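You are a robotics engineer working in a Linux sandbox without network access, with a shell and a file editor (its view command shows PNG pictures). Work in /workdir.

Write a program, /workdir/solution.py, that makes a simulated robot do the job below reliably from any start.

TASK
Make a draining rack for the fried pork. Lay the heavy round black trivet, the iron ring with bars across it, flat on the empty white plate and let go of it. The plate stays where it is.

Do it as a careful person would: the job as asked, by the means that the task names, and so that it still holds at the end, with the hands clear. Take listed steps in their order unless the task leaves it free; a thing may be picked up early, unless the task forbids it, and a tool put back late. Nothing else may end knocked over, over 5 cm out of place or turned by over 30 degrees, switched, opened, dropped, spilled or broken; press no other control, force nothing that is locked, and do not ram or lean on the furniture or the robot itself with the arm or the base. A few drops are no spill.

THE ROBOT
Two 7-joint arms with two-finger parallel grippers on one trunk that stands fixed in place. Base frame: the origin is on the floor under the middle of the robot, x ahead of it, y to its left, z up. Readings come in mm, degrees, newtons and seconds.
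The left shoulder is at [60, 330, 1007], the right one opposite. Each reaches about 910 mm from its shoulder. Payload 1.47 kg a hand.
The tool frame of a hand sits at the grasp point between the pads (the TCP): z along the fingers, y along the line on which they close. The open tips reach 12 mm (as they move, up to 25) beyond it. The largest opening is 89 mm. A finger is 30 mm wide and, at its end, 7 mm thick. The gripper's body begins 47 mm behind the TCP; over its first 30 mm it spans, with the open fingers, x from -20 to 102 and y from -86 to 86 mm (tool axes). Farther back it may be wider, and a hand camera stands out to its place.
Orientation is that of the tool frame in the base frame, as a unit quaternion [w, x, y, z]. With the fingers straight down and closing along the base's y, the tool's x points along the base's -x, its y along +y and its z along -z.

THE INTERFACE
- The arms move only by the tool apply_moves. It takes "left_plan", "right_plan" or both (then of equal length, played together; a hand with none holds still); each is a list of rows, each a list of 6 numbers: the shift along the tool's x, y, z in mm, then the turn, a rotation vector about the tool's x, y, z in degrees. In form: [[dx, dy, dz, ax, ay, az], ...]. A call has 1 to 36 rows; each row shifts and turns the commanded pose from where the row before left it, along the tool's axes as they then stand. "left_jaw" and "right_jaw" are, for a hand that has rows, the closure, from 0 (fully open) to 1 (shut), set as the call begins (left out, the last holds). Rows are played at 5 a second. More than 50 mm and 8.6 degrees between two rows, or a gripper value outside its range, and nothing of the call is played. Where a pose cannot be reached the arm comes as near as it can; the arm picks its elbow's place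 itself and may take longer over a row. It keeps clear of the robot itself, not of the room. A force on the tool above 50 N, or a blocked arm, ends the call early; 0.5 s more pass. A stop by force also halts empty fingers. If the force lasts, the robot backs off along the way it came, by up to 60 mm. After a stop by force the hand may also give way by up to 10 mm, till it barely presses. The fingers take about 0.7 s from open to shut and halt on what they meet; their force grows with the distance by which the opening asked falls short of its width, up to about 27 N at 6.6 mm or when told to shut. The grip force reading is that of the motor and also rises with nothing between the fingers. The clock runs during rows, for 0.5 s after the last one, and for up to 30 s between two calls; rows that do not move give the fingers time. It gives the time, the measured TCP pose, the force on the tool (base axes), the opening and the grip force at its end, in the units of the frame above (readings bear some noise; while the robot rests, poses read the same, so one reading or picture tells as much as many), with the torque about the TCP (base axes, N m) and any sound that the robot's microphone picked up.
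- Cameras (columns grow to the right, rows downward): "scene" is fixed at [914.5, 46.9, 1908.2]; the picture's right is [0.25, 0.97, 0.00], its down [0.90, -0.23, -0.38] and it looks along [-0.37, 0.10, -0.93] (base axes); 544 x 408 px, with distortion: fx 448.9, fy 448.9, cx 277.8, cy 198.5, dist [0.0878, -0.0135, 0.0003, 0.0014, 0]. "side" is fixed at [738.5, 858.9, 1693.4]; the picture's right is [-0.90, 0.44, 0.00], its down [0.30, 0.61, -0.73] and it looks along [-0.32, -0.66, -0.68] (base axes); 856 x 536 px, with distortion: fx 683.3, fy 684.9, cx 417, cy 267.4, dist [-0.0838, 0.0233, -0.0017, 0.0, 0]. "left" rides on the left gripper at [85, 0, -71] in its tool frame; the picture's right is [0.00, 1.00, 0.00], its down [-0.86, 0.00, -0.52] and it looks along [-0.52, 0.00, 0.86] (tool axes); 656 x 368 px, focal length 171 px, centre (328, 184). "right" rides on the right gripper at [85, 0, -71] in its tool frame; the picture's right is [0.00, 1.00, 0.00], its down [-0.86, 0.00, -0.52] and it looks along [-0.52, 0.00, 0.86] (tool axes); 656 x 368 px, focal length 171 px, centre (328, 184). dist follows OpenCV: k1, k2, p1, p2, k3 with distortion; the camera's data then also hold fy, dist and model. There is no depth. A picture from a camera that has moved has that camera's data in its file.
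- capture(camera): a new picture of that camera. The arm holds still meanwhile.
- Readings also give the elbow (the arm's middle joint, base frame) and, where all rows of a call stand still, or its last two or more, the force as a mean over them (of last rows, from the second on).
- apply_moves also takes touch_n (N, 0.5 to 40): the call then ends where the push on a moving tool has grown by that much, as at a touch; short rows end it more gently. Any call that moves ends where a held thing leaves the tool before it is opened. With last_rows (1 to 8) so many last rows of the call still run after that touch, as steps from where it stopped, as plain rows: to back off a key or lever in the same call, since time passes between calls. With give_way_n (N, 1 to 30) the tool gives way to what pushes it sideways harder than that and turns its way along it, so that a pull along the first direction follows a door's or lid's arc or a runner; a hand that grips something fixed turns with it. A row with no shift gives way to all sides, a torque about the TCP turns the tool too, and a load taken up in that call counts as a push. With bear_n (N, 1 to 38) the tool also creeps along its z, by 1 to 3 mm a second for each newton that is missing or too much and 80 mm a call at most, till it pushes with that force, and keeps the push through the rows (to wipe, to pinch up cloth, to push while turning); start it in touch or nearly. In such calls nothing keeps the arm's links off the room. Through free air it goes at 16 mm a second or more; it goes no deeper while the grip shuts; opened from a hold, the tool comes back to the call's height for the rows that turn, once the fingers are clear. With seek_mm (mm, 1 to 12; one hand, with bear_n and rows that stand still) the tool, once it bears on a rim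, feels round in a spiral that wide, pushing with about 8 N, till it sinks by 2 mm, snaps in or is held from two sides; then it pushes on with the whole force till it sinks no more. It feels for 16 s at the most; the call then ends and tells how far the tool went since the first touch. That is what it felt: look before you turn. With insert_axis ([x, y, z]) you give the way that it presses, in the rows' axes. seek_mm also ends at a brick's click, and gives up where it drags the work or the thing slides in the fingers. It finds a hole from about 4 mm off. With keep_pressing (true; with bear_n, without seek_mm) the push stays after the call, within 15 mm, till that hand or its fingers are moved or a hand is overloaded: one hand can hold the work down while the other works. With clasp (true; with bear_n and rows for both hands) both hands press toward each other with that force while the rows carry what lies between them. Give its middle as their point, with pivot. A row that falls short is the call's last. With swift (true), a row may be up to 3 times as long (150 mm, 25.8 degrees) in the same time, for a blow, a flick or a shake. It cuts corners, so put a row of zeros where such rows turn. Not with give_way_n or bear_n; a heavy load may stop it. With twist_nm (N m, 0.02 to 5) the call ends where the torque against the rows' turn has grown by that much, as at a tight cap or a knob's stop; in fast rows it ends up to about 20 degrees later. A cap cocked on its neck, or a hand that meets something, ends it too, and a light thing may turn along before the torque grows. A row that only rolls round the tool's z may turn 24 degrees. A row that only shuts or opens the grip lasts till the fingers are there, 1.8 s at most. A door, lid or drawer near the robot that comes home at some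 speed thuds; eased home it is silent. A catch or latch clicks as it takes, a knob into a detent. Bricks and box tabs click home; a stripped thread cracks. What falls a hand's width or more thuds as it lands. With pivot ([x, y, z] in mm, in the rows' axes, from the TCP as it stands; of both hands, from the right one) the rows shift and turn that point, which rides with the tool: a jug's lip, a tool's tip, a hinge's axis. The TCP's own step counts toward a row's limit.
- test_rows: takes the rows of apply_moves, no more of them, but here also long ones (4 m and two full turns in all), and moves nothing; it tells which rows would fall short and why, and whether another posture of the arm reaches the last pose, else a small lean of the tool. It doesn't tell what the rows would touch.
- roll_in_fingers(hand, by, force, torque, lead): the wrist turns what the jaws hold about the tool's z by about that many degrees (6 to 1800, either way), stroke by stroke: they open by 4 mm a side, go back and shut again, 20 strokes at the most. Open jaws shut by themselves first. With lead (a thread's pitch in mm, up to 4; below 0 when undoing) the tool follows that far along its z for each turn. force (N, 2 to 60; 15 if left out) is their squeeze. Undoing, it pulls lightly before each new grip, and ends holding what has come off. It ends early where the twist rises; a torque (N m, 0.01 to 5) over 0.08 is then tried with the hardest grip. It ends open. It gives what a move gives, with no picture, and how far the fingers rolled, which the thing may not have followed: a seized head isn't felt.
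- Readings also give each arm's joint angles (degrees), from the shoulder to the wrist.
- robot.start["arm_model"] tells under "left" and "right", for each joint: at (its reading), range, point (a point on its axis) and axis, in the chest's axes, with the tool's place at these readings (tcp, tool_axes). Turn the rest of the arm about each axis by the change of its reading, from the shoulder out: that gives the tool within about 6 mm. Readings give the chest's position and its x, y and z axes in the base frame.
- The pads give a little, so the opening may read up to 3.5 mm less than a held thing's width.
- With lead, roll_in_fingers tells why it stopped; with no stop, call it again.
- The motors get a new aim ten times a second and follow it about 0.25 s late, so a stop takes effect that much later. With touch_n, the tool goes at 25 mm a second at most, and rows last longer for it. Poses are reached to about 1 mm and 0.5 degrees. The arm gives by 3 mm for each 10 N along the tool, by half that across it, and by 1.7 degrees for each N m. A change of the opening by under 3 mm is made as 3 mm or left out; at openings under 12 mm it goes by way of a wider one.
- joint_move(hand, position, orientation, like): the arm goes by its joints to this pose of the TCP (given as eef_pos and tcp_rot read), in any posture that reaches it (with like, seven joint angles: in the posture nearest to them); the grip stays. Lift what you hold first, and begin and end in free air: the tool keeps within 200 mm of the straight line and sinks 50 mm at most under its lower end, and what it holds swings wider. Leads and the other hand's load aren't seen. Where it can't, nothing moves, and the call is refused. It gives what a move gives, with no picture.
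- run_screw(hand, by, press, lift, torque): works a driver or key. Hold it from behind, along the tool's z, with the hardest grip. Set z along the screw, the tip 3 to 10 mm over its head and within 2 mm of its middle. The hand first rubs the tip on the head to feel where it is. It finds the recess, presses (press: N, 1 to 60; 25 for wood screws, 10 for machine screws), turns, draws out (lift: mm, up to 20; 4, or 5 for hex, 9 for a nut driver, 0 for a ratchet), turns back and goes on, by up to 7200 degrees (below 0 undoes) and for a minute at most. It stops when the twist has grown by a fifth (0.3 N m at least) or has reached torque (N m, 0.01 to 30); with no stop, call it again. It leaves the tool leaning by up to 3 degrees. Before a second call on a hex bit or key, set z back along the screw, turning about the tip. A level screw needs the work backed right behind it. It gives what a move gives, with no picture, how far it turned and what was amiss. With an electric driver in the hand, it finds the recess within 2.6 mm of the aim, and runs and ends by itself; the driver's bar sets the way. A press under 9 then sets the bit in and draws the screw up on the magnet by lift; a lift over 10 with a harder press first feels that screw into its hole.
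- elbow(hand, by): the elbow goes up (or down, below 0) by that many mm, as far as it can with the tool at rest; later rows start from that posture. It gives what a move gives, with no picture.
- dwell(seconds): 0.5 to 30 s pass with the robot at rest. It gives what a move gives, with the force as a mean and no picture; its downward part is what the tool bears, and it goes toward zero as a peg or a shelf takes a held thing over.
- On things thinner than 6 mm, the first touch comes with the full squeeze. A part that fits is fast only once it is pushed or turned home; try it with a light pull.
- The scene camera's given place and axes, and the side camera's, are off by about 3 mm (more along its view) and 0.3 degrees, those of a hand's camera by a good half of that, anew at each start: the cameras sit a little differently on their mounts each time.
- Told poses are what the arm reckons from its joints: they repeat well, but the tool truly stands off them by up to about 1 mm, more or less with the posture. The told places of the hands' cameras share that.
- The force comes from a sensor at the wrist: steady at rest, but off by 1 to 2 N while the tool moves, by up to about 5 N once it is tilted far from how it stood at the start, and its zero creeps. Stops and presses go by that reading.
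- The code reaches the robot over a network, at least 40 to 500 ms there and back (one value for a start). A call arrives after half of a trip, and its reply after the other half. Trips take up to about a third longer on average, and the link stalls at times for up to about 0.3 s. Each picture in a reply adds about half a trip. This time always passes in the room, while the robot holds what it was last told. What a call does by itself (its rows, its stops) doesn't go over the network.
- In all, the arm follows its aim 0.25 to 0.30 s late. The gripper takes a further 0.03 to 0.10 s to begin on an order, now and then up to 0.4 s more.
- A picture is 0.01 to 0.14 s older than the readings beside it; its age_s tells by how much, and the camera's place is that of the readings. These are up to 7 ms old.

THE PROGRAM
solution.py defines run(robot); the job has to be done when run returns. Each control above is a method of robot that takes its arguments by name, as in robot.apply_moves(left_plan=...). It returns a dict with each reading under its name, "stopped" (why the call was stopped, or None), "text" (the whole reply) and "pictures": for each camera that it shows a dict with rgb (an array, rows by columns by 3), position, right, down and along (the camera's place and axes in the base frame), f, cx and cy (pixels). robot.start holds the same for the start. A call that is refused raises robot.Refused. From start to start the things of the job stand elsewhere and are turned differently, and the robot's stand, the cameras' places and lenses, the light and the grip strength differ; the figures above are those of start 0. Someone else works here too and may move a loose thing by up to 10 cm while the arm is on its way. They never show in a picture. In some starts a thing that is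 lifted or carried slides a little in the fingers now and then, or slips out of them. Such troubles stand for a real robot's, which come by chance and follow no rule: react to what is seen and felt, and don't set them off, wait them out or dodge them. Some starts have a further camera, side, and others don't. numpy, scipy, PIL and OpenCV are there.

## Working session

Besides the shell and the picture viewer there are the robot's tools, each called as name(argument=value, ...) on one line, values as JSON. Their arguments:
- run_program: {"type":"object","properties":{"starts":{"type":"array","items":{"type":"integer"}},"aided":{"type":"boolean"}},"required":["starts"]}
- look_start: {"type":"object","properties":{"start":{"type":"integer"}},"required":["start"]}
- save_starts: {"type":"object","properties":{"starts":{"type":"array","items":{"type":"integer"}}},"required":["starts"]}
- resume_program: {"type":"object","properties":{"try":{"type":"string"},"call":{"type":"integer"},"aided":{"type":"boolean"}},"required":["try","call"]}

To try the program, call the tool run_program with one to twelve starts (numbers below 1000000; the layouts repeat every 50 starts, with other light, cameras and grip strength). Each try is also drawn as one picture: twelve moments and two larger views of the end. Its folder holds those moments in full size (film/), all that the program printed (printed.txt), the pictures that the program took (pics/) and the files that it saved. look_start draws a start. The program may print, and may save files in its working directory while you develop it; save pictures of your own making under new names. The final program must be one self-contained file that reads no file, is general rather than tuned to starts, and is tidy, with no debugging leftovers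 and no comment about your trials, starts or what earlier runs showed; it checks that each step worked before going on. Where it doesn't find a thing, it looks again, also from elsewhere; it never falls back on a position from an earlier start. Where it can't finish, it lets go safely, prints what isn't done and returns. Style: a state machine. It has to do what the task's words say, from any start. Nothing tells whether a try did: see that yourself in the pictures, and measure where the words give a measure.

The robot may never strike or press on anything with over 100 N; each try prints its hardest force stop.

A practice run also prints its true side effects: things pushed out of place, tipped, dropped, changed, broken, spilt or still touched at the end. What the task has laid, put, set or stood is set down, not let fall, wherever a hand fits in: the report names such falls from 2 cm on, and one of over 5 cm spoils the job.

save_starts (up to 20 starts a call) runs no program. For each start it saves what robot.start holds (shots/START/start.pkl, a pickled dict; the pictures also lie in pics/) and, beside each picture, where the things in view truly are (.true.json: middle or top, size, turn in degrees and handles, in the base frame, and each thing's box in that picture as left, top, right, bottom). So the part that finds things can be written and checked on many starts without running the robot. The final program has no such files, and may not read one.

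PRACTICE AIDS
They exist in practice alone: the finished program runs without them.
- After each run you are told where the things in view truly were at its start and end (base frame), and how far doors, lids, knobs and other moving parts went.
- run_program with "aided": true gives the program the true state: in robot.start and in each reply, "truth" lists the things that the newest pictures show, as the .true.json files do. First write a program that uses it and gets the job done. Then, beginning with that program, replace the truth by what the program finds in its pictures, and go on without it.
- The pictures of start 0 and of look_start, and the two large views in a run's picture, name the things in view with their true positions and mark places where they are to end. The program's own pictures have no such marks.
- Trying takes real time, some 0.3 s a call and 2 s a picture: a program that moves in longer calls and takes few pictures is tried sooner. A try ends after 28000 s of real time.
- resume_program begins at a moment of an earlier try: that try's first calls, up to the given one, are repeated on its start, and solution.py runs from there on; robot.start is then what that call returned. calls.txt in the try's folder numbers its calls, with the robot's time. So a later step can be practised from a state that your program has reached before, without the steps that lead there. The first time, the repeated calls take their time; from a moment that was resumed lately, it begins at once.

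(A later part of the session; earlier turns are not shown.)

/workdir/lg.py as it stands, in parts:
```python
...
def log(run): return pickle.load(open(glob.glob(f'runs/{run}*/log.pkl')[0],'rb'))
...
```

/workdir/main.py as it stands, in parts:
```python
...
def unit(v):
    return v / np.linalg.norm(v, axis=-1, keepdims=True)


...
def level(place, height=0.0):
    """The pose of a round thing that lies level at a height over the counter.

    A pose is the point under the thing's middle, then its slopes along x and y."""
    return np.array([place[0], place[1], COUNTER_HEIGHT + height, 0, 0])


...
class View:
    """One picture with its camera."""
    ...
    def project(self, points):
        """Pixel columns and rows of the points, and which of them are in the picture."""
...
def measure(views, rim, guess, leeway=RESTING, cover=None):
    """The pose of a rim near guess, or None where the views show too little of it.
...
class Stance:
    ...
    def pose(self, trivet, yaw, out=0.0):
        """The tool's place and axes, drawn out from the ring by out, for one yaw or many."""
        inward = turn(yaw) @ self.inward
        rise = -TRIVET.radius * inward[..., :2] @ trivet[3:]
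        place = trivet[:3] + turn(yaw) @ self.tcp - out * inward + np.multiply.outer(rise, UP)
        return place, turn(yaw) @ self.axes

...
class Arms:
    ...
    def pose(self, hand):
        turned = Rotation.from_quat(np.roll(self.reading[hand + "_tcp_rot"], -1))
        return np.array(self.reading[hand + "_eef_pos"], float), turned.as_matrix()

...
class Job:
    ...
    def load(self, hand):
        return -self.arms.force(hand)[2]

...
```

run_program(starts=[56,58,59,62,64,65,66,67], aided=true)

```text
start 56: the program ran to its end; ended at 79 s after 63 calls; force stops 0; side effects: none; picture: runs/020_start56/film.png
truly, at the start (base frame, mm): trivet middle [712.0, 263.0, 859.0], turned -56.0 degrees; side plate middle [736.0, -11.0, 860.0], turned 150.0 degrees
truly, at the end (base frame, mm): trivet middle [736.0, -11.0, 875.0], turned -54.0 degrees; side plate middle [735.0, -11.0, 860.0], turned 150.0 degrees; dial middle [850.0, 200.0, 898.0], turned to 0.0 degrees (shut 0.0, open 355.0); kitchen timer middle [850.0, 200.0, 867.0], turned -90.0 degrees; induction plate heat dial middle [954.0, -370.0, 887.0], turned to 210.0 degrees (shut 210.0, open 0.0); knotweed stub middle [1060.0, 227.0, 872.0], turned 98.0 degrees; thin knotweed offcut middle [1043.0, 269.0, 873.0], turned 81.0 degrees; knotweed piece middle [1056.0, 265.0, 876.0], turned 74.0 degrees; butt end of the stout knotweed shoot middle [1119.0, 126.0, 878.0], turned 96.0 degrees; knotweed piece middle [1083.0, 255.0, 876.0], turned 62.0 degrees; second length of the stout knotweed shoot middle [1119.0, 200.0, 878.0], turned 82.0 degrees; knotweed piece middle [1074.0, 301.0, 875.0], turned 139.0 degrees; butt end of the slender knotweed shoot middle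 [1139.0, 127.0, 878.0], turned 95.0 degrees; knotweed piece middle [1105.0, 283.0, 874.0], turned 98.0 degrees; second length of the slender knotweed shoot middle [1140.0, 204.0, 877.0], turned 86.0 degrees; third length of the stout knotweed shoot middle [1126.0, 253.0, 878.0], turned 85.0 degrees
truly, parts that move: dial turns from 0 (shut) to 355 (open) degrees: 0 at the start, 0 to 0 on the way, 0 at the end; kitchen scale tare button slides from 0 (shut) to 2 (open) mm: -0 at the start, -0 to -0 on the way, -0 at the end; induction plate heat dial turns from 210 (shut) to 0 (open) degrees: 210 at the start, 210 to 210 on the way, 210 at the end
survey (712 265 850 t0) (735 -8 850 t0) b124.0; choose [(35, 5), (45, 5)] -8>-4 c1 push0; ap; de; ba; survey (756 293 850 t0) (736 -11 850 t0) b126.0; choose [(30, 10), (50, 15)] -8>-8 c9 push0; ap; de; cl; li; carry sq3.9 L2.4/2.8 TRUEt[754, 293, 902] t1 y-54.0; carry sq3.6 L2.8/2.9 TRUEt[736, -12, 904] t1 y-54.0; se; re; ba; survey (738 -10 863 t0) (737 -11 850 t0) b126.0 t78

start 58: the program ran to its end; ended at 77 s after 66 calls; force stops 0; side effects: none; picture: runs/020_start58/film.png
truly, at the start (base frame, mm): trivet middle [649.0, 188.0, 859.0], turned -90.0 degrees; side plate middle [750.0, -181.0, 860.0], turned -76.0 degrees
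truly, at the end (base frame, mm): trivet middle [748.0, -180.0, 875.0], turned -83.0 degrees; side plate middle [749.0, -181.0, 860.0], turned -75.0 degrees; induction plate heat dial middle [904.0, -320.0, 887.0], turned to 210.0 degrees (shut 210.0, open 0.0); pork belly slice middle [912.0, -529.0, 854.0]; dial middle [800.0, 250.0, 898.0], turned to 0.0 degrees (shut 0.0, open 355.0); kitchen timer middle [800.0, 250.0, 867.0], turned -90.0 degrees; small steel tray middle [945.0, -535.0, 861.0], turned -90.0 degrees; pork belly slice middle [939.0, -543.0, 859.0]; pork belly slice middle [945.0, -542.0, 854.0]; induction plate middle [1080.0, -240.0, 882.0], turned -90.0 degrees; frying pan middle [1100.0, -322.0, 954.0], turned -90.0 degrees; pork belly slice middle [978.0, -532.0, 854.0]; butt end of the stout knotweed shoot middle [1069.0, 175.0, 878.0], turned 96.0 degrees; wooden spatula middle [1055.0, -525.0, 856.0], turned -88.0 degrees
truly, parts that move: dial turns from 0 (shut) to 355 (open) degrees: 0 at the start, 0 to 0 on the way, 0 at the end; induction plate heat dial turns from 210 (shut) to 0 (open) degrees: 210 at the start, 210 to 210 on the way, 210 at the end
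survey (648 189 850 t0) (748 -179 850 t0) b90.0; choose [(45, 5), (35, 5)] -4>4 c1 push0; ap; de; ba; survey (683 97 850 t0) (750 -178 850 t0) b88.0; choose [(35, 15), (35, 0)] -8>0 c3 push0; ap; de; cl; li; carry sq8.8 L2.6/2.8 TRUEt[685, 95, 903] t0 y-91.0; carry sq8.7 L2.7/2.8 TRUEt[750, -182, 903] t2 y-84.0; se; re; ba; survey (748 -180 863 t1) (750 -180 850 t0) b97.0 t77

start 59: the program ran to its end; ended at 66 s after 51 calls; force stops 0; side effects: none; picture: runs/020_start59/film.png
truly, at the start (base frame, mm): trivet middle [657.0, -40.0, 859.0], turned 130.0 degrees; side plate middle [726.0, -285.0, 860.0], turned -84.0 degrees
truly, at the end (base frame, mm): trivet middle [725.0, -281.0, 875.0], turned 131.0 degrees; side plate middle [726.0, -286.0, 860.0], turned -84.0 degrees; induction plate heat dial middle [903.0, -370.0, 887.0], turned to 210.0 degrees (shut 210.0, open 0.0); pork belly slice middle [912.0, -579.0, 854.0]; small steel tray middle [945.0, -585.0, 861.0], turned -90.0 degrees; pork belly slice middle [939.0, -593.0, 859.0]; pork belly slice middle [945.0, -592.0, 854.0]; pork belly slice middle [978.0, -582.0, 854.0]; induction plate middle [1080.0, -290.0, 882.0], turned -90.0 degrees; dial middle [800.0, 200.0, 898.0], turned to 0.0 degrees (shut 0.0, open 355.0); frying pan middle [1100.0, -372.0, 954.0], turned -90.0 degrees; kitchen timer middle [800.0, 200.0, 867.0], turned -90.0 degrees; wooden spatula middle [1055.0, -575.0, 856.0], turned -88.0 degrees
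truly, parts that move: dial turns from 0 (shut) to 355 (open) degrees: 0 at the start, 0 to 0 on the way, 0 at the end; induction plate heat dial turns from 210 (shut) to 0 (open) degrees: 210 at the start, 210 to 210 on the way, 210 at the end
survey (659 -39 850 t0) (727 -285 850 t0) b131.0; choose [(45, 5), (30, 10)] 16>16 c2 push0; ap; de; cl; li; carry sq6.0 L2.6/2.8 TRUEt[658, -42, 903] t0 y130.0; carry sq5.8 L2.7/2.7 TRUEt[724, -285, 904] t1 y130.0; se; re; ba; survey (725 -280 865 t3) (725 -287 850 t0) b133.0 t65

start 62: the program ran to its end; ended at 88 s after 53 calls; force stops 0; side effects: none; picture: runs/020_start62/film.png
truly, at the start (base frame, mm): trivet middle [652.0, 359.0, 859.0], turned 106.0 degrees; side plate middle [753.0, -94.0, 860.0], turned -150.0 degrees
truly, at the end (base frame, mm): trivet middle [753.0, -98.0, 875.0], turned 121.0 degrees; side plate middle [753.0, -98.0, 860.0], turned -151.0 degrees; induction plate heat dial middle [904.0, -270.0, 887.0], turned to 210.0 degrees (shut 210.0, open 0.0); dial middle [800.0, 300.0, 898.0], turned to 0.0 degrees (shut 0.0, open 355.0); kitchen timer middle [800.0, 300.0, 867.0], turned -90.0 degrees; pork belly slice middle [912.0, -479.0, 854.0]; induction plate middle [1080.0, -190.0, 882.0], turned -90.0 degrees; frying pan middle [1100.0, -272.0, 954.0], turned -90.0 degrees; small steel tray middle [945.0, -485.0, 861.0], turned -90.0 degrees; pork belly slice middle [939.0, -493.0, 859.0]; pork belly slice middle [945.0, -492.0, 854.0]; pork belly slice middle [978.0, -482.0, 854.0]; butt end of the stout knotweed shoot middle [1069.0, 225.0, 878.0], turned 96.0 degrees; butt end of the slender knotweed shoot middle [1089.0, 227.0, 878.0], turned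 95.0 degrees
truly, parts that move: dial turns from 0 (shut) to 355 (open) degrees: 0 at the start, 0 to 0 on the way, 0 at the end; induction plate heat dial turns from 210 (shut) to 0 (open) degrees: 210 at the start, 210 to 210 on the way, 210 at the end
survey (656 357 850 t0) (753 -96 850 t0) b105.0; choose [(35, 5), (45, 5)] -12>4 c1 push0; ap; de; cl; li; carry sq5.0 L3.0/2.5 TRUEt[653, 361, 904] t0 y106.0; carry sq4.6 L3.0/2.5 TRUEt[753, -101, 904] t2 y121.0; se; re; ba; survey (754 -98 866 t2) (754 -97 850 t0) b121.0 t86

start 64: the program ran to its end; ended at 74 s after 51 calls; force stops 0; side effects: none; picture: runs/020_start64/film.png
truly, at the start (base frame, mm): trivet middle [604.0, 192.0, 859.0], turned -149.0 degrees; side plate middle [690.0, -228.0, 860.0], turned -71.0 degrees
truly, at the end (base frame, mm): trivet middle [689.0, -229.0, 875.0], turned -149.0 degrees; side plate middle [690.0, -228.0, 860.0], turned -71.0 degrees; induction plate heat dial middle [854.0, -270.0, 887.0], turned to 210.0 degrees (shut 210.0, open 0.0); pork belly slice middle [862.0, -479.0, 854.0]; top larder cabinet drawer middle [786.0, -352.0, 722.0], slid to 0.0 (shut 0.0, open 495.0); small steel tray middle [895.0, -485.0, 861.0], turned -90.0 degrees; pork belly slice middle [889.0, -493.0, 859.0]; pork belly slice middle [895.0, -492.0, 854.0]; pork belly slice middle [928.0, -482.0, 854.0]; induction plate middle [1030.0, -190.0, 882.0], turned -90.0 degrees; frying pan middle [1050.0, -272.0, 954.0], turned -90.0 degrees; wooden spatula middle [1005.0, -475.0, 856.0], turned -88.0 degrees; second larder cabinet drawer middle [786.0, -352.0, 578.0], slid to 0.0 (shut 0.0, open 495.0)
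truly, parts that move: dial turns from 0 (shut) to 355 (open) degrees: 0 at the start, 0 to 0 on the way, 0 at the end; induction plate heat dial turns from 210 (shut) to 0 (open) degrees: 210 at the start, 210 to 210 on the way, 210 at the end; right pan cupboard door turns from 0 (shut) to 108 (open) degrees: 0 at the start, 0 to 0 on the way, 0 at the end; top larder cabinet drawer slides from 0 (shut) to 495 (open) mm: 0 at the start, 0 to 0 on the way, 0 at the end; second larder cabinet drawer slides from 0 (shut) to 495 (open) mm: 0 at the start, 0 to 0 on the way, 0 at the end
survey (604 192 850 t0) (687 -229 850 t0) b31.0; choose [(35, 0), (35, 0)] 12>12 c0 push0; ap; de; cl; li; carry sq7.1 L2.8/2.5 TRUEt[605, 192, 903] t0 y-149.0; carry sq7.1 L3.0/2.4 TRUEt[688, -230, 903] t2 y-150.0; se; re; ba; survey (690 -230 865 t1) (691 -229 850 t0) b31.0 t72

start 65: the program ran to its end; ended at 75 s after 52 calls; force stops 0; side effects: none; picture: runs/020_start65/film.png
truly, at the start (base frame, mm): trivet middle [641.0, 289.0, 859.0], turned 0.0 degrees; side plate middle [743.0, -221.0, 860.0], turned -58.0 degrees
truly, at the end (base frame, mm): trivet middle [743.0, -218.0, 875.0], turned 15.0 degrees; side plate middle [742.0, -221.0, 860.0], turned -57.0 degrees; induction plate heat dial middle [903.0, -370.0, 887.0], turned to 210.0 degrees (shut 210.0, open 0.0); dial middle [800.0, 200.0, 898.0], turned to 0.0 degrees (shut 0.0, open 355.0); kitchen timer middle [800.0, 200.0, 867.0], turned -90.0 degrees; pork belly slice middle [912.0, -579.0, 854.0]; small steel tray middle [945.0, -585.0, 861.0], turned -90.0 degrees; pork belly slice middle [939.0, -593.0, 859.0]; induction plate middle [1080.0, -290.0, 882.0], turned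 -90.0 degrees; pork belly slice middle [945.0, -592.0, 854.0]; frying pan middle [1100.0, -372.0, 954.0], turned -90.0 degrees; pork belly slice middle [978.0, -582.0, 854.0]; butt end of the stout knotweed shoot middle [1069.0, 125.0, 878.0], turned 96.0 degrees
truly, parts that move: dial turns from 0 (shut) to 355 (open) degrees: 0 at the start, 0 to 0 on the way, 0 at the end; kitchen scale tare button slides from 0 (shut) to 2 (open) mm: -0 at the start, -0 to -0 on the way, -0 at the end; induction plate heat dial turns from 210 (shut) to 0 (open) degrees: 210 at the start, 210 to 210 on the way, 210 at the end
survey (643 288 850 t0) (743 -221 850 t0) b179.0; choose [(45, 5), (30, 5)] -8>8 c2 push0; ap; de; cl; li; carry sq5.8 L2.6/2.8 TRUEt[641, 290, 903] t1 y1.0; carry sq5.8 L2.5/3.1 TRUEt[742, -222, 903] t1 y15.0; se; re; ba; survey (740 -218 864 t2) (740 -220 850 t0) b16.0 t74

start 66: the program ran to its end; ended at 85 s after 70 calls; force stops 0; side effects: none; picture: runs/020_start66/film.png
truly, at the start (base frame, mm): trivet middle [603.0, 135.0, 859.0], turned -155.0 degrees; side plate middle [667.0, -232.0, 860.0], turned 72.0 degrees
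truly, at the end (base frame, mm): trivet middle [667.0, -230.0, 875.0], turned -155.0 degrees; side plate middle [667.0, -232.0, 860.0], turned 72.0 degrees; induction plate heat dial middle [854.0, -320.0, 887.0], turned to 210.0 degrees (shut 210.0, open 0.0); pork belly slice middle [862.0, -529.0, 854.0]; small steel tray middle [895.0, -535.0, 861.0], turned -90.0 degrees; pork belly slice middle [889.0, -543.0, 859.0]; pork belly slice middle [895.0, -542.0, 854.0]; pork belly slice middle [928.0, -532.0, 854.0]; induction plate middle [1030.0, -240.0, 882.0], turned -90.0 degrees; frying pan middle [1050.0, -322.0, 954.0], turned -90.0 degrees; wooden spatula middle [1005.0, -525.0, 856.0], turned -88.0 degrees; dial middle [750.0, 250.0, 898.0], turned to 0.0 degrees (shut 0.0, open 355.0); kitchen timer middle [750.0, 250.0, 867.0], turned -90.0 degrees
truly, parts that move: dial turns from 0 (shut) to 355 (open) degrees: 0 at the start, 0 to 0 on the way, 0 at the end; induction plate heat dial turns from 210 (shut) to 0 (open) degrees: 210 at the start, 210 to 210 on the way, 210 at the end
survey (600 136 850 t0) (664 -231 850 t0) b25.0; choose [(35, 0), (35, 0)] 4>4 c0 push0; ap; de; ba; survey (605 134 850 t0) (667 -230 850 t0) b25.0; choose [(35, 0), (30, 5)] 20>20 c1 push0; ap; de; cl; li; carry sq7.9 L3.0/2.4 TRUEt[607, 127, 903] t0 y-155.0; carry sq7.7 L3.1/2.4 TRUEt[663, -232, 902] t1 y-156.0; se; re; ba; survey (668 -232 861 t0) (669 -232 850 t0) b26.0 t85

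start 67: the program ran to its end; ended at 70 s after 51 calls; force stops 0; side effects: none; picture: runs/020_start67/film.png
truly, at the start (base frame, mm): trivet middle [711.0, 113.0, 859.0], turned -133.0 degrees; side plate middle [758.0, -129.0, 860.0], turned 174.0 degrees; dial middle [850.0, 200.0, 898.0], turned to 0.0 degrees (shut 0.0, open 355.0)
truly, at the end (base frame, mm): trivet middle [757.0, -125.0, 875.0], turned -132.0 degrees; side plate middle [757.0, -129.0, 860.0], turned 174.0 degrees; dial middle [850.0, 200.0, 898.0], turned to 0.0 degrees (shut 0.0, open 355.0); induction plate heat dial middle [953.0, -370.0, 887.0], turned to 210.0 degrees (shut 210.0, open 0.0); kitchen timer middle [850.0, 200.0, 867.0], turned -90.0 degrees; induction plate middle [1130.0, -290.0, 882.0], turned -90.0 degrees; frying pan middle [1150.0, -372.0, 954.0], turned -90.0 degrees; butt end of the stout knotweed shoot middle [1119.0, 125.0, 878.0], turned 96.0 degrees; knotweed stub middle [1060.0, 227.0, 872.0], turned 98.0 degrees; pork belly slice middle [962.0, -579.0, 854.0]; thin knotweed offcut middle [1043.0, 269.0, 873.0], turned 81.0 degrees; butt end of the slender knotweed shoot middle [1139.0, 127.0, 878.0], turned 95.0 degrees; knotweed piece middle [1057.0, 264.0, 876.0], turned 74.0 degrees
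truly, parts that move: dial turns from 0 (shut) to 355 (open) degrees: 0 at the start, 0 to 0 on the way, 0 at the end; right pan cupboard door turns from 0 (shut) to 108 (open) degrees: 0 at the start, 0 to 0 on the way, 0 at the end; induction plate heat dial turns from 210 (shut) to 0 (open) degrees: 210 at the start, 210 to 210 on the way, 210 at the end
survey (714 112 850 t0) (759 -130 850 t0) b47.0; choose [(40, 5), (35, 10)] 8>8 c1 push0; ap; de; cl; li; carry sq7.8 L2.3/2.7 TRUEt[712, 111, 903] t0 y-132.0; carry sq7.5 L2.6/2.7 TRUEt[757, -126, 903] t0 y-133.0; se; re; ba; survey (756 -124 865 t3) (756 -129 850 t0) b48.0 t69
```

```bash
cd /workdir && cat lg.py; python3 - <<'E'
import pickle,numpy as np
L=pickle.load(open('runs/020_start66/log.pkl','rb'))
for i,(st,n,r) in enumerate(L[:50]):
    if n=='capture':
        print(i,st,'cap',list(r['pictures']),[(t['centre'],t['tilt'],t['yaw']) for t in r.get('truth',[]) if t['name']=='trivet'])
    else:
        print(i,st,n,r['time'],r['left_eef_pos'],r['right_eef_pos'],r['left_wrist_force'],r['right_wrist_force'],r.get('stopped'))
E
```

```text
import sys,glob
from tools import *
np.set_printoptions(suppress=True,precision=2)
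def log(run): return pickle.load(open(glob.glob(f'runs/{run}*/log.pkl')[0],'rb'))
if __name__=='__main__':
  L=log(sys.argv[1]); z=None
  for i,(st,name,r) in enumerate(L):
    if name=='capture':
        if 'right' in r['pictures']: print(i,st,'TRUE',[(t['centre'],t['tilt'],t['yaw']) for t in r.get('truth',[]) if t['name']=='trivet'])
        continue
    if name=='test_rows': continue
    print(i,st,r['time'],*['| %s F%s M%s g%s %s'%(r[h+'_eef_pos'],r[h+'_wrist_force'],r[h+'_moment'],r[h+'_finger_gap'],r[h+'_gripper_force']) for h in('left','right')],(r['stopped'] or '')[:30], [l for l in r['text'].split('\n') if 'sound' in l or 'heard' in l])
0 start start 0.0 [462.8, 652.5, 1111.8] [395.5, -240.4, 1106.8] [0.0, 0.0, 0.0] [0.0, 0.0, 0.0] None
1 survey cap ['scene'] [([603.0, 135.0, 859.0], 0, -155.0)]
2 survey cap ['right'] [([603.0, 135.0, 859.0], 0, -155.0)]
3 survey cap ['left'] [([603.0, 135.0, 859.0], 0, -155.0)]
4 survey cap ['side'] [([603.0, 135.0, 859.0], 0, -155.0)]
5 approach joint_move 4.8 [593.7, 227.3, 1005.2] [395.5, -240.4, 1106.8] [-0.1, 0.0, -0.2] [0.0, -0.1, 0.0] None
6 approach joint_move 8.6 [593.7, 227.8, 1005.2] [606.6, 44.7, 1005.7] [-0.4, 0.0, -0.1] [-0.1, -0.6, 0.7] None
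7 approach apply_moves 10.2 [593.7, 227.8, 1005.2] [606.6, 44.5, 1005.5] [-0.2, 0.2, -0.1] [-0.2, -0.5, 0.7] None
8 approach cap ['scene'] [([603.0, 135.0, 859.0], 0, -155.0)]
9 approach cap ['right'] [([603.0, 135.0, 859.0], 0, -155.0)]
10 approach cap ['left'] [([603.0, 135.0, 859.0], 0, -155.0)]
11 approach cap ['side'] [([603.0, 135.0, 859.0], 0, -155.0)]
12 descend apply_moves 16.4 [598.9, 225.7, 896.3] [611.6, 43.2, 896.0] [-0.2, -0.1, -0.2] [-0.2, -0.5, 0.8] None
13 descend apply_moves 18.3 [598.6, 225.9, 884.8] [611.6, 43.2, 896.1] [0.1, -0.2, 0.5] [-0.3, -0.6, 0.8] stopped in row 7 (left hand): the force on the tool changed by as much as was asked; the commanded pose now lies on the row's line, as far along as the tool got
14 descend apply_moves 19.5 [598.6, 226.0, 886.0] [611.6, 43.2, 896.1] [-0.1, -0.1, 0.0] [-0.3, -0.6, 0.7] None
15 descend apply_moves 21.3 [598.6, 226.0, 885.9] [612.0, 43.0, 886.4] [0.0, 0.0, 0.1] [-0.1, -0.5, 1.4] stopped in row 6 (right hand): the force on the tool changed by as much as was asked; the commanded pose now lies on the row's line, as far along as the tool got
16 descend apply_moves 22.6 [598.6, 226.0, 885.9] [611.8, 43.1, 887.5] [-0.1, -0.1, 0.1] [-0.1, -0.3, 0.8] None
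17 descend cap ['left'] [([603.0, 135.0, 859.0], 0, -155.0)]
18 descend cap ['right'] [([603.0, 135.0, 859.0], 0, -155.0)]
19 back_off apply_moves 25.0 [598.3, 225.6, 1006.0] [611.2, 42.9, 1005.3] [-0.2, 0.1, -0.3] [-0.2, -0.5, 0.5] None
20 survey cap ['scene'] [([603.0, 135.0, 859.0], 0, -155.0)]
21 survey cap ['right'] [([603.0, 135.0, 859.0], 0, -155.0)]
22 survey cap ['left'] [([603.0, 135.0, 859.0], 0, -155.0)]
23 survey cap ['side'] [([603.0, 135.0, 859.0], 0, -155.0)]
24 approach joint_move 27.5 [572.9, 221.1, 1005.3] [611.1, 43.0, 1005.1] [-0.4, 0.1, 0.0] [0.1, -0.6, 0.6] None
25 approach joint_move 28.6 [573.2, 221.0, 1005.3] [632.8, 52.3, 1006.9] [-0.5, 0.1, -0.1] [-0.3, -0.5, 0.7] None
26 approach apply_moves 30.1 [573.2, 220.8, 1005.3] [632.5, 52.1, 1006.8] [-0.4, 0.0, -0.1] [-0.3, -0.7, 0.6] None
27 approach cap ['scene'] [([603.0, 135.0, 859.0], 0, -155.0)]
28 approach cap ['right'] [([603.0, 135.0, 859.0], 0, -155.0)]
29 approach cap ['left'] [([603.0, 135.0, 859.0], 0, -155.0)]
30 approach cap ['side'] [([603.0, 135.0, 859.0], 0, -155.0)]
31 descend apply_moves 36.3 [572.9, 220.5, 896.8] [633.8, 52.9, 895.0] [-0.3, 0.0, 0.0] [-0.2, -0.6, 0.5] None
32 descend apply_moves 38.3 [573.4, 221.2, 885.1] [633.8, 52.9, 895.2] [-0.7, 0.0, 0.6] [-0.3, -0.7, 0.4] stopped in row 7 (left hand): the force on the tool changed by as much as was asked; the commanded pose now lies on the row's line, as far along as the tool got
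33 descend apply_moves 39.6 [573.3, 221.1, 886.1] [633.8, 52.9, 895.2] [-0.1, 0.1, 0.0] [-0.3, -0.7, 0.3] None
34 descend apply_moves 41.2 [573.3, 221.1, 886.1] [633.3, 52.5, 887.1] [-0.2, 0.0, -0.1] [-0.1, -0.9, 1.1] stopped in row 5 (right hand): the force on the tool changed by as much as was asked; the commanded pose now lies on the row's line, as far along as the tool got
35 descend apply_moves 42.4 [573.3, 221.1, 886.1] [634.1, 52.8, 888.2] [-0.1, 0.0, 0.0] [-0.3, -0.8, 0.4] None
36 descend cap ['left'] [([603.0, 135.0, 859.0], 0, -155.0)]
37 descend cap ['right'] [([603.0, 135.0, 859.0], 0, -155.0)]
38 descend apply_moves 44.3 [577.2, 216.3, 886.0] [637.7, 48.0, 888.6] [-0.2, 0.0, -0.2] [-0.3, -0.7, 0.2] None
39 clasp apply_moves 46.7 [581.8, 205.5, 885.4] [633.8, 59.2, 887.9] [-0.8, 2.1, -1.3] [0.0, -1.3, 0.4] None
40 clasp apply_moves 48.1 [582.2, 204.7, 885.2] [633.8, 59.9, 887.5] [-2.6, 4.5, -0.6] [1.7, -3.8, -0.2] None
41 clasp apply_moves 49.5 [582.9, 203.6, 885.2] [634.2, 60.2, 887.3] [-4.5, 6.8, 0.5] [2.6, -6.5, -0.8] None
42 clasp apply_moves 50.8 [583.1, 203.4, 885.3] [634.5, 60.4, 887.2] [-4.6, 7.3, -1.1] [2.5, -7.7, -0.6] None
43 lift apply_moves 52.6 [583.1, 203.0, 896.7] [634.7, 59.6, 898.9] [-3.4, 6.7, -3.0] [3.0, -7.4, -2.2] None
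44 lift apply_moves 55.4 [583.5, 202.9, 928.9] [635.4, 60.1, 931.6] [-3.3, 7.0, -3.0] [3.2, -7.7, -2.4] None
45 carry cap ['scene'] [([607.0, 127.0, 903.0], 0, -155.0)]
46 carry cap ['right'] [([607.0, 127.0, 903.0], 0, -155.0)]
47 carry cap ['left'] [([607.0, 127.0, 903.0], 0, -155.0)]
48 carry cap ['side'] [([607.0, 127.0, 903.0], 0, -155.0)]
49 carry apply_moves 59.1 [599.9, 98.3, 928.1] [651.0, -44.8, 931.9] [-3.5, 6.8, -2.8] [2.6, -7.2, -2.0] None
```

View /workdir/runs/020_start66/film.png

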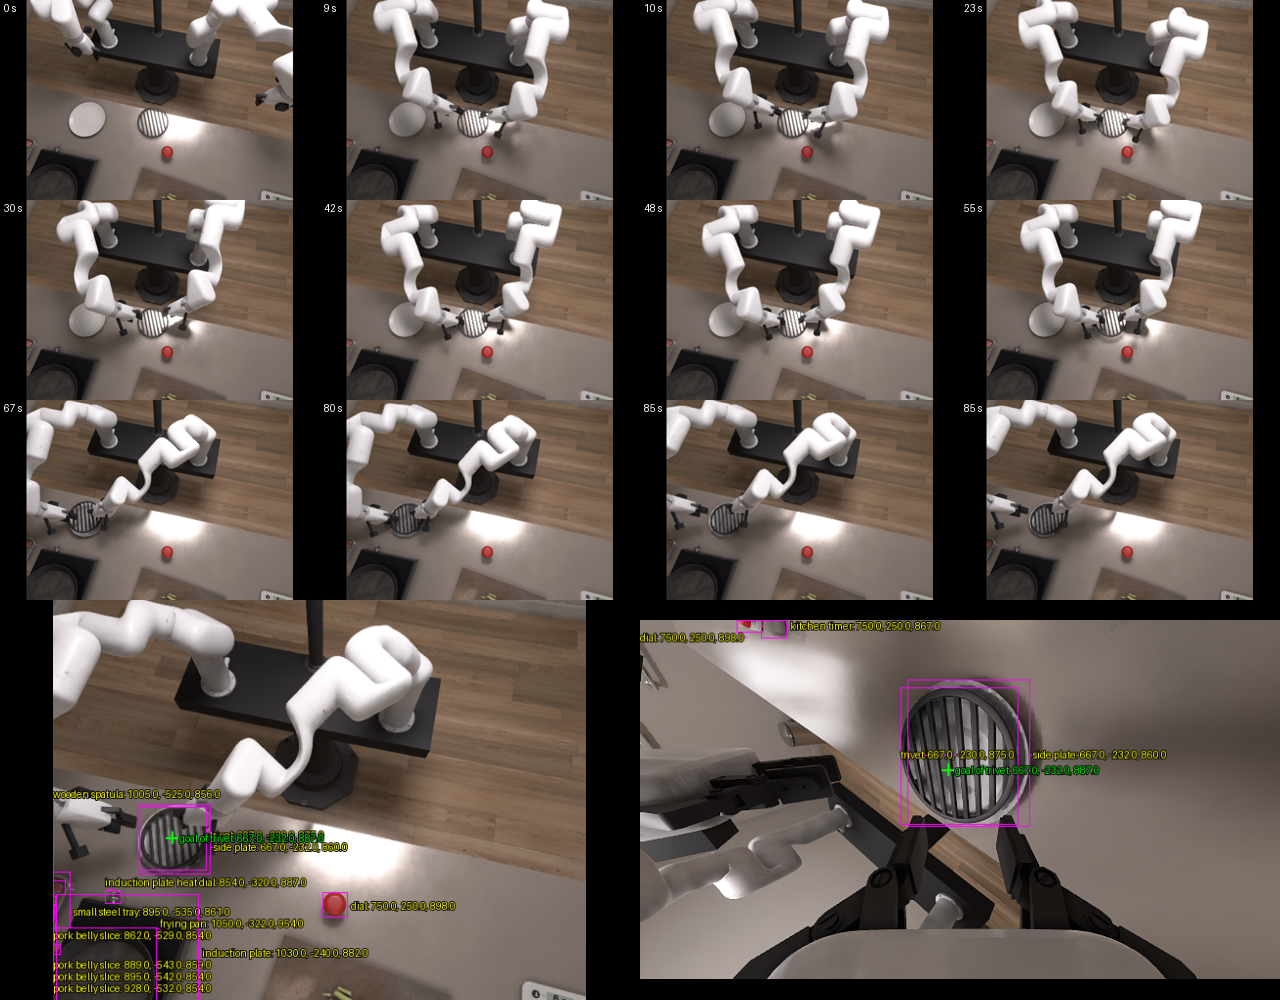

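```bash
cd /workdir && cat > t_low.py <<'E'
import pickle,sys,numpy as np,cv2,importlib
M=importlib.import_module('main')
np.set_printoptions(suppress=True,precision=1)
L=pickle.load(open(sys.argv[1]+'/log.pkl','rb'))
idx=[int(a) for a in sys.argv[2:]]
views=[];ims=[]
for i in idx:
    r=L[i][2]; n=list(r['pictures'])[0]; views.append(M.View(n,r['pictures'][n]))
    t=[t for t in r['truth'] if t['name']=='trivet']
    if t: T=np.array(t[0]['centre'])
true=M.level(T,T[2]-859)
fit=M.measure(views,M.TRIVET,true); print(true,fit)
for v in views:
    im=cv2.resize(v.picture['rgb'][:,:,::-1].copy(),None,fx=2,fy=2,interpolation=cv2.INTER_CUBIC)
    for pose,col in((true,(0,255,0)),(fit,(0,0,255))):
        if pose is None: continue
        line=pose[:3]+M.UP*14+86*M.OUTWARD
        across=M.unit(np.cross(line-v.place,np.cross(M.UP,M.OUTWARD)))
        u,w,s=v.project(line+4*across)
        for a,b in zip(u[s],w[s]): cv2.circle(im,(int(a*2+1),int(b*2+1)),1,col,-1)
    ims.append(im)
W=max(i.shape[1] for i in ims)
cv2.imwrite('a.png',np.vstack([np.pad(i,((0,0),(0,W-i.shape[1]),(0,0))) for i in ims]))
E
python3 t_low.py runs/020_start66 36 37;python3 t_low.py runs/020_start66 17 18
```

```text
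[603. 135. 850.   0.   0.] [610.4 130.6 848.7  -0.    0. ]
[603. 135. 850.   0.   0.] [605.3 140.5 849.1   0.   -0. ]
```

View /workdir/a.png

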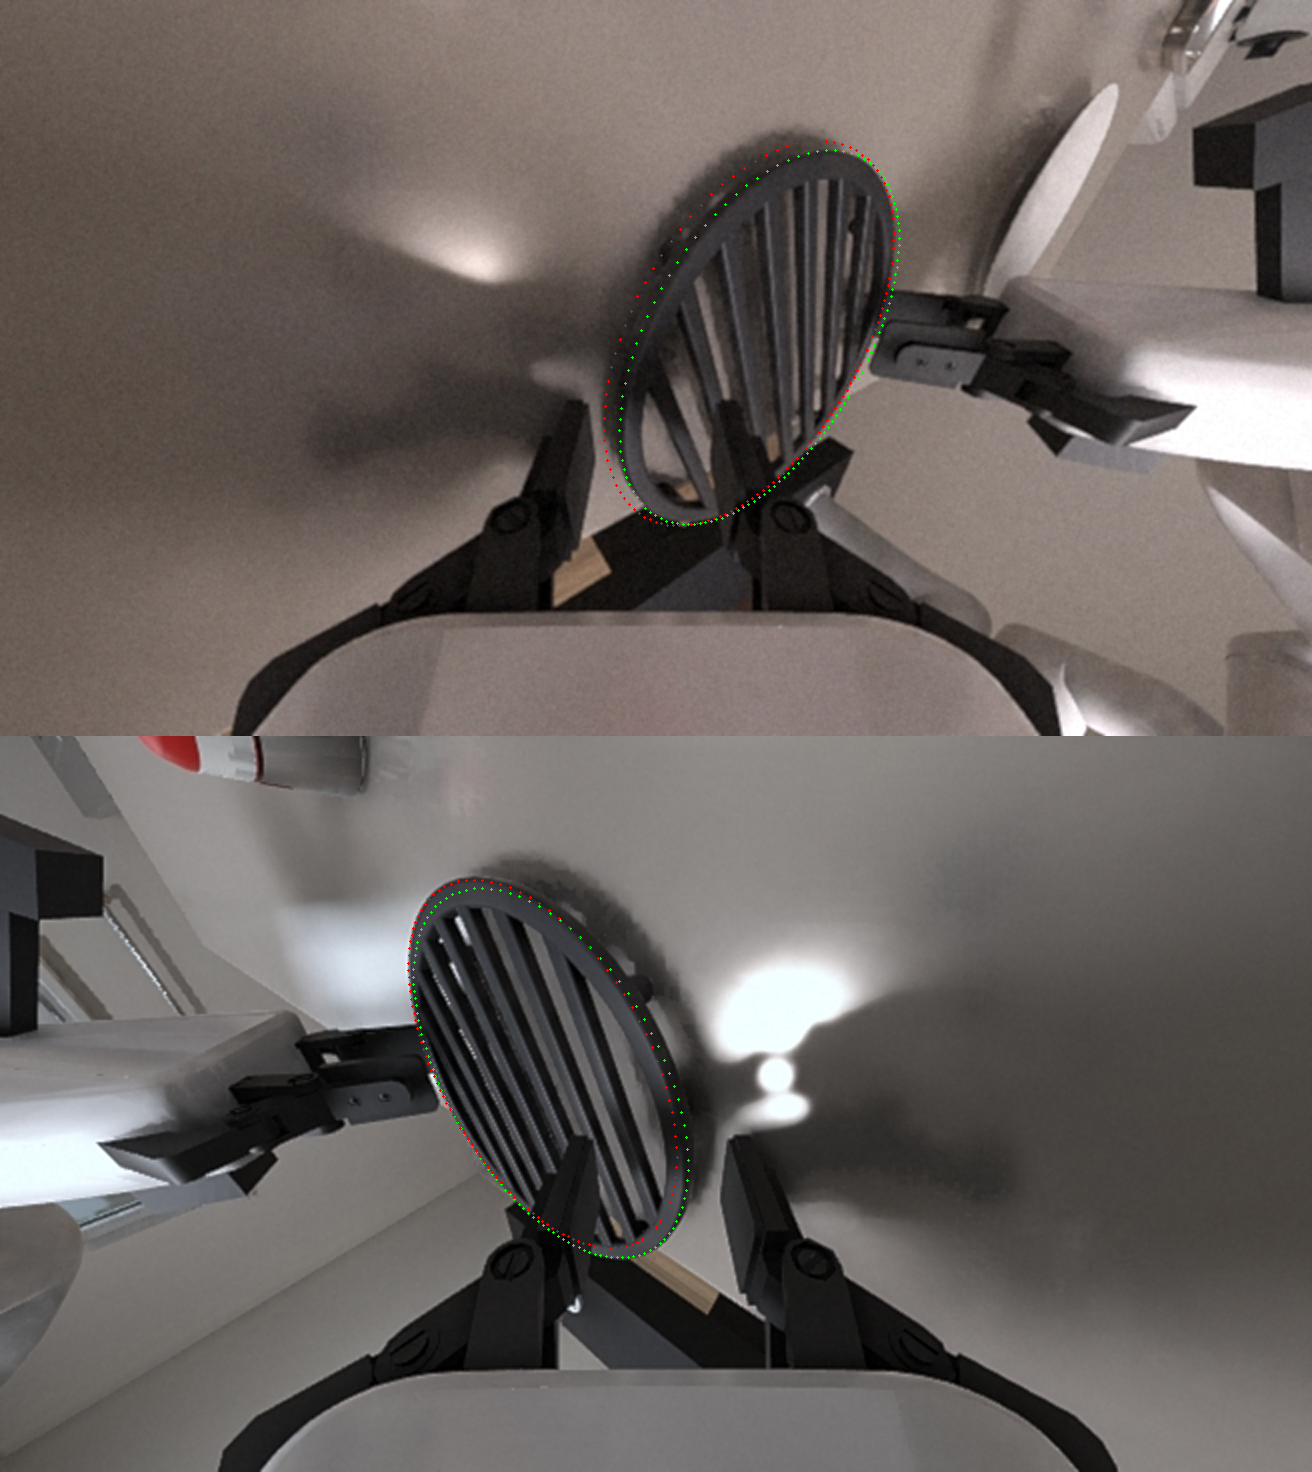

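```bash
cd /workdir && cat > t_stat.py <<'E'
import pickle,sys,glob,numpy as np,importlib
M=importlib.import_module('main')
np.set_printoptions(suppress=True,precision=1)
from multiprocessing import Pool
def work(f):
    out=[]
    L=pickle.load(open(f,'rb')); i=0
    while i<len(L):
        if L[i][1]!='capture': i+=1; continue
        st=L[i][0]; j=i; views=[]; T=None; P=None
        while j<len(L) and L[j][1]=='capture' and L[j][0]==st and list(L[j][2]['pictures'])[0] not in [v.n for v in views]:
            r=L[j][2]; n=list(r['pictures'])[0]; v=M.View(n,r['pictures'][n]); v.n=n; views.append(v)
            for t in r.get('truth',[]):
                if t['name']=='trivet': T=np.array(t['centre'])
            j+=1
        i=j
        if T is None or st not in('approach','descend') or len(views)<2 or T[2]>861: continue
        true=M.level(T)
        fit=M.measure(views,M.TRIVET,true+[2,-2,0,0,0])
        out.append((f.split('/')[1],st,None if fit is None else (fit-true)[:3]))
    return out
fs=sorted(f for p in sys.argv[1:] for f in glob.glob(f'runs/{p}*/log.pkl'))
R=sum(Pool(6).map(work,fs),[])
for st in('approach','descend'):
    E=np.array([e for _,s,e in R if s==st and e is not None]); d=np.hypot(E[:,0],E[:,1])
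    print(st,len(E),'none',[n for n,s,e in R if s==st and e is None],'mean',E.mean(0),'sd',E.std(0),'pct',np.percentile(d,[50,90,100]))
    print([(n,e) for n,s,e in R if s==st and e is not None and np.hypot(*e[:2])>3.5])
E
ls runs | cut -c1-3 | uniq -c | tr '\n' ' '; nproc; python3 t_stat.py 01 02
```

```text
      1 003       1 004       1 005       1 006       1 007       1 008       1 009       1 010       6 011       2 012       2 013       3 014      12 015       1 016       2 017       3 018       2 019       8 020 2
approach 34 none [] mean [ 0.3 -0.9 -0.7] sd [1.3 1.4 0.6] pct [2.  3.2 3.6]
[('015_start62', array([ 2.9, -2.3, -0.4]))]
descend 41 none [] mean [ 0.5 -0.4 -0.6] sd [1.9 1.6 0.4] pct [1.7 2.9 9.5]
[('011_start25', array([ 5.1, -1.1, -1. ])), ('020_start66', array([ 2.2,  5.9, -0.9])), ('020_start66', array([ 8.7, -3.7, -1.2]))]
```

```bash
cd /workdir && python3 lf.py 015_start59 1 200 | cut -c1-170 | head -90
```

```text
2 survey TRUE [([657.0, -40.0, 859.0], 0, 130.0)]
9 approach TRUE [([657.0, -40.0, 859.0], 0, 130.0)]
18 descend TRUE [([657.0, -40.0, 859.0], 0, 130.0)]
zero [array([ 0.01,  0.24, -0.89]), array([-0.45,  1.57,  0.93])]
20 clasp 28 w-23.1 | dz-1.0 F[-0.7  2.8 -1.6] g33.6/2 | dz-0.4 F[ 1.  -2.4  0.1] g50.4/2 
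21 clasp 30 w-24.8 | dz-1.6 F[-1.7  4.7 -1.9] g33.9/3 | dz-0.3 F[ 1.2 -5.   0.1] g51.3/2 
22 lift 31 w-24.7 | dz11.5 F[-0.5  5.2 -2.3] g33.9/2 | dz11.5 F[ 0.7 -5.5 -2.7] g51.3/3 
23 lift 34 w-32.3 | dz45.3 F[-0.1  0.2 -0.1] g32.7/0 | dz46.6 F[ 0.  -0.1  0. ] g50.1/0 
24 relea 36 w-32.3 | dz45.5 F[-0.   0.1  0.1] g32.7/0 | dz46.4 F[ 0.1 -0.1 -0. ] g50.1/0 
25 relea 39 w3.4 | dz55.4 F[-0.  -0.   0.1] g32.7/0 | dz56.9 F[ 0.1 -0.2 -0. ] g50.1/0 
28 survey TRUE [([657.0, -49.0, 859.0], 0, 129.0)]
35 approach TRUE [([657.0, -49.0, 859.0], 0, 129.0)]
44 descend TRUE [([657.0, -49.0, 859.0], 0, 129.0)]
zero [array([ 0.12,  0.34, -0.74]), array([-0.58,  1.42,  0.9 ])]
46 clasp 65 w-23.0 | dz-0.8 F[-1.5  2.1 -1. ] g33.3/2 | dz0.2 F[ 1.  -2.1  0. ] g50.4/1 
47 clasp 66 w-25.4 | dz-2.3 F[-3.3  3.6 -1.9] g33.9/3 | dz0.1 F[ 3.5 -3.7 -0.6] g51.3/2 
48 clasp 68 w-26.4 | dz-2.3 F[-3.9  4.8 -2.4] g33.9/3 | dz0.1 F[ 4.2 -4.7 -0.5] g51.3/3 
49 lift 70 w-26.9 | dz10.5 F[-4.1  4.9 -2.5] g33.9/3 | dz11.8 F[ 3.9 -4.8 -2.8] g51.6/4 
50 lift 72 w-34.6 | dz45.2 F[-0.6  0.6 -1.9] g33.3/1 | dz44.8 F[-0.1 -0.1  0.1] g50.1/0 
51 set_d 74 w-34.5 | dz43.7 F[-0.8  0.9 -1.9] g33.3/1 | dz44.8 F[-0.1  0.   0. ] g50.1/0 
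52 set_d 75 w-34.0 | dz42.1 F[-1.   0.8 -1.8] g33.3/0 | dz44.8 F[-0.1 -0.   0. ] g50.1/0 
53 set_d 76 w-34.0 | dz40.7 F[-0.8  0.9 -1.7] g33.3/1 | dz44.8 F[-0.1 -0.   0.1] g50.1/0 
54 set_d 78 w-34.5 | dz39.2 F[-0.9  0.6 -1.9] g33.3/1 | dz44.8 F[-0.1  0.   0.1] g50.1/0 
55 set_d 79 w-34.2 | dz37.8 F[-0.8  1.  -1.8] g33.3/1 | dz44.8 F[-0.1 -0.   0.1] g50.1/0 
56 set_d 80 w-34.6 | dz35.5 F[-0.6  0.8 -1.7] g33.3/1 | dz44.8 F[-0.1  0.   0.1] g50.1/0 
57 set_d 81 w-34.5 | dz34.3 F[-0.7  0.9 -1.7] g33.3/1 | dz44.8 F[-0.1  0.   0.1] g50.1/0 
58 set_d 83 w-34.6 | dz32.8 F[-0.8  0.7 -1.7] g33.3/1 | dz44.8 F[-0.1  0.   0.1] g50.1/0 
59 set_d 84 w-34.2 | dz31.3 F[-0.7  0.9 -1.8] g33.3/1 | dz44.8 F[-0.1  0.   0.1] g50.1/0 
60 set_d 85 w-34.1 | dz29.7 F[-0.8  0.9 -1.8] g33.3/1 | dz44.8 F[-0.1  0.   0.1] g50.1/0 
61 set_d 86 w-34.0 | dz28.1 F[-0.9  1.  -1.9] g33.3/1 | dz44.8 F[-0.1  0.   0.1] g50.1/0 
62 set_d 88 w-34.2 | dz26.7 F[-0.7  0.9 -1.9] g33.3/1 | dz44.8 F[-0.1  0.   0.1] g50.1/0 
63 set_d 89 w-34.9 | dz25.2 F[-0.8  0.6 -1.9] g33.3/1 | dz44.8 F[-0.1  0.   0.1] g50.1/0 
64 set_d 90 w-34.5 | dz23.8 F[-0.7  0.8 -1.8] g33.3/2 | dz44.8 F[-0.1 -0.   0.1] g50.1/0 
65 set_d 92 w-35.2 | dz22.2 F[-0.7  0.7 -1.8] g33.3/1 | dz44.8 F[-0.1 -0.   0.1] g50.1/0 
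66 set_d 93 w-34.8 | dz20.0 F[-0.8  0.8 -1.9] g33.3/1 | dz44.8 F[-0.1  0.   0.1] g50.1/0 
67 set_d 94 w-34.8 | dz18.3 F[-0.8  0.9 -1.9] g33.3/1 | dz44.8 F[-0.1  0.   0.1] g50.1/0 
68 set_d 95 w-34.6 | dz17.0 F[-0.8  0.8 -1.9] g33.3/2 | dz44.8 F[-0.1  0.   0.1] g50.1/0 
69 set_d 97 w-34.5 | dz15.2 F[-0.8  0.8 -2.1] g33.3/1 | dz44.8 F[-0.1  0.   0.1] g50.1/0 
70 set_d 98 w-34.4 | dz14.0 F[-0.5  0.5 -2. ] g33.3/0 | dz44.8 F[-0.1  0.   0.1] g50.1/0 
71 set_d 99 w-34.2 | dz12.3 F[-0.5  0.5 -2. ] g33.3/1 | dz44.8 F[-0.1  0.   0.1] g50.1/0 
72 set_d 100 w-34.9 | dz11.0 F[-0.6  0.2 -2.2] g33.3/0 | dz44.8 F[-0.1  0.1  0.1] g50.1/0 
73 set_d 102 w-35.0 | dz9.6 F[-0.7  0.5 -2.1] g33.3/0 | dz44.8 F[-0.1  0.1  0.1] g50.1/0 
74 set_d 103 w-34.8 | dz8.0 F[-0.6  0.6 -2. ] g33.3/1 | dz44.8 F[-0.1  0.1  0.1] g50.1/0 
75 set_d 104 w-34.5 | dz6.5 F[-0.6  0.7 -1.9] g33.3/1 | dz44.8 F[-0.1  0.1  0.1] g50.1/0 
76 set_d 106 w-34.5 | dz4.8 F[-0.6  0.7 -2.1] g33.3/1 | dz44.8 F[-0.1  0.   0.1] g50.1/0 
77 set_d 107 w-34.4 | dz3.3 F[-0.6  0.8 -2. ] g33.3/1 | dz44.8 F[-0.1  0.   0.1] g50.1/0 
78 set_d 108 w-34.3 | dz1.9 F[-0.5  0.6 -2. ] g33.3/1 | dz44.8 F[-0.1  0.1  0.1] g50.1/0 
79 set_d 109 w-34.7 | dz0.4 F[-0.3  0.3  0.2] g32.7/0 | dz44.8 F[-0.1  0.1  0.1] g50.1/0 
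80 relea 111 w-34.6 | dz0.4 F[-0.2  0.   0.2] g32.7/0 | dz44.8 F[-0.1  0.1  0.1] g50.1/0 
81 relea 114 w-0.3 | dz10.6 F[-0.2  0.1  0.2] g32.7/0 | dz55.3 F[-0.1  0.2  0. ] g50.1/0 
84 survey TRUE [([659.0, -58.0, 859.0], 0, 128.0)]
91 approach TRUE [([659.0, -58.0, 859.0], 0, 128.0)]
100 descend TRUE [([659.0, -58.0, 859.0], 0, 128.0)]
zero [array([ 0.02,  0.3 , -0.83]), array([-0.2 ,  1.37,  0.76])]
102 clasp 140 w-24.1 | dz-0.6 F[-0.6  2.3 -1.2] g33.3/1 | dz0.0 F[ 0.4 -1.3 -0.3] g50.4/1 
103 clasp 142 w-25.7 | dz-1.2 F[-1.6  4.7 -1.9] g33.9/3 | dz0.3 F[ 1.6 -4.2 -0.6] g50.7/2 
104 clasp 143 w-26.4 | dz-1.6 F[-1.7  5.4 -2.3] g33.9/3 | dz0.4 F[ 0.9 -5.4 -0.3] g51.3/3 
105 lift 145 w-27.4 | dz12.2 F[-0.3  5.5 -2.4] g33.9/3 | dz12.3 F[ 0.2 -5.3 -2.7] g51.3/3 
106 lift 148 w-34.8 | dz45.6 F[-0.  -0.1  0. ] g32.7/0 | dz46.6 F[-0. -0. -0.] g50.1/0 
107 relea 149 w-34.8 | dz45.5 F[-0.  0.  0.] g32.7/0 | dz46.6 F[ 0.1 -0.1 -0.1] g50.1/0 
108 relea 152 w0.9 | dz55.7 F[-0.   0.1 -0. ] g32.7/0 | dz57.1 F[-0. -0. -0.] g50.1/0 
111 survey TRUE [([660.0, -68.0, 859.0], 0, 128.0)]
118 approach TRUE [([660.0, -68.0, 859.0], 0, 128.0)]
127 descend TRUE [([660.0, -68.0, 859.0], 0, 128.0)]
zero [array([-0.09,  0.32, -0.76]), array([-0.06,  1.2 ,  0.83])]
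129 clasp 177 w-23.8 | dz-0.9 F[ 0.2  2.5 -1.5] g33.6/2 | dz-0.2 F[ 0.3 -1.6 -0.7] g50.4/1 
130 clasp 178 w-25.3 | dz-1.4 F[ 0.2  4.7 -2.1] g33.9/2 | dz0.0 F[ 0.  -5.  -1.7] g51.3/3 
131 clasp 180 w-25.8 | dz-1.5 F[ 0.   5.7 -2.5] g33.9/3 | dz0.0 F[-0.3 -5.7 -1.4] g51.3/2 
132 lift 182 w-26.1 | dz11.2 F[-0.1  6.  -2.7] g33.9/4 | dz12.1 F[ 0.2 -5.7 -2.9] g51.3/4 
133 lift 184 w-26.3 | dz43.8 F[-0.   6.  -2.8] g33.9/3 | dz44.3 F[ 0.2 -5.9 -2.9] g51.3/4 
135 carry TRUE [([661.0, -68.0, 904.0], 0, 128.0)]
138 carry 189 w-26.9 | dz42.6 F[-0.4  5.3 -2.7] g33.9/3 | dz45.3 F[ 0.8 -5.2 -2.7] g51.3/3 
139 carry 191 w-27.4 | dz42.5 F[-1.2  5.7 -2.6] g33.9/3 | dz44.4 F[ 1.5 -5.6 -2.6] g51.3/3 
140 carry 193 w-27.6 | dz41.9 F[-1.1  5.4 -2.8] g33.9/3 | dz45.7 F[ 1.5 -5.4 -2.7] g51.3/3 
142 carry TRUE [([723.0, -285.0, 904.0], 0, 140.0)]
145 carry 195 w-27.7 | dz42.8 F[-1.3  5.8 -2.6] g33.9/3 | dz45.2 F[ 1.5 -5.5 -2.5] g51.3/3 
146 set_d 198 w-27.9 | dz20.0 F[-1.3  5.4 -2.7] g33.9/3 | dz22.6 F[ 1.4 -5.2 -2.7] g51.3/4 
147 set_d 199 w-28.1 | dz18.6 F[-1.4  5.9 -2.6] g34.5/3 | dz20.7 F[ 1.5 -5.6 -2.7] g51.6/3 
148 set_d 200 w-28.0 | dz16.9 F[-1.3  5.5 -2.6] g33.9/3 | dz19.3 F[ 1.5 -5.1 -2.7] g51.3/3 
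149 set_d 202 w-27.8 | dz16.1 F[-1.3  5.3 -2.2] g33.9/3 | dz17.7 F[ 1.3 -5.  -2.8] g51.3/3 
150 set_d 203 w-27.8 | dz16.0 F[-2.   5.8 -1.4] g33.9/3 | dz16.0 F[ 1.4 -5.3 -2.7] g51.3/3 
151 set_d 204 w-27.9 | dz16.0 F[-2.   6.7  0.2] g33.9/3 | dz15.2 F[ 1.4 -5.3 -2.1] g51.3/3 
152 set_d 206 w-27.7 | dz16.0 F[-1.8  6.5  0.2] g33.9/3 | dz15.0 F[ 1.  -4.7 -1.2] g51.3/3 
153 set_d 207 w-28.1 | dz16.0 F[-1.7  6.4  0.1] g33.9/3 | dz14.5 F[ 0.6 -5.2  0.8] g51.3/3 
154 relea 208 w-26.1 | dz15.5 F[-0.3  1.1 -2.2] g33.3/1 | dz14.1 F[0.6 0.  1.1] g50.1/0 
155 relea 212 w9.5 | dz26.7 F[0.1 0.1 0. ] g32.7/0 | dz23.1 F[0.1 0.5 0.1] g50.1/0 
158 survey TRUE [([726.0, -282.0, 875.0], 1, 141.0)]
```

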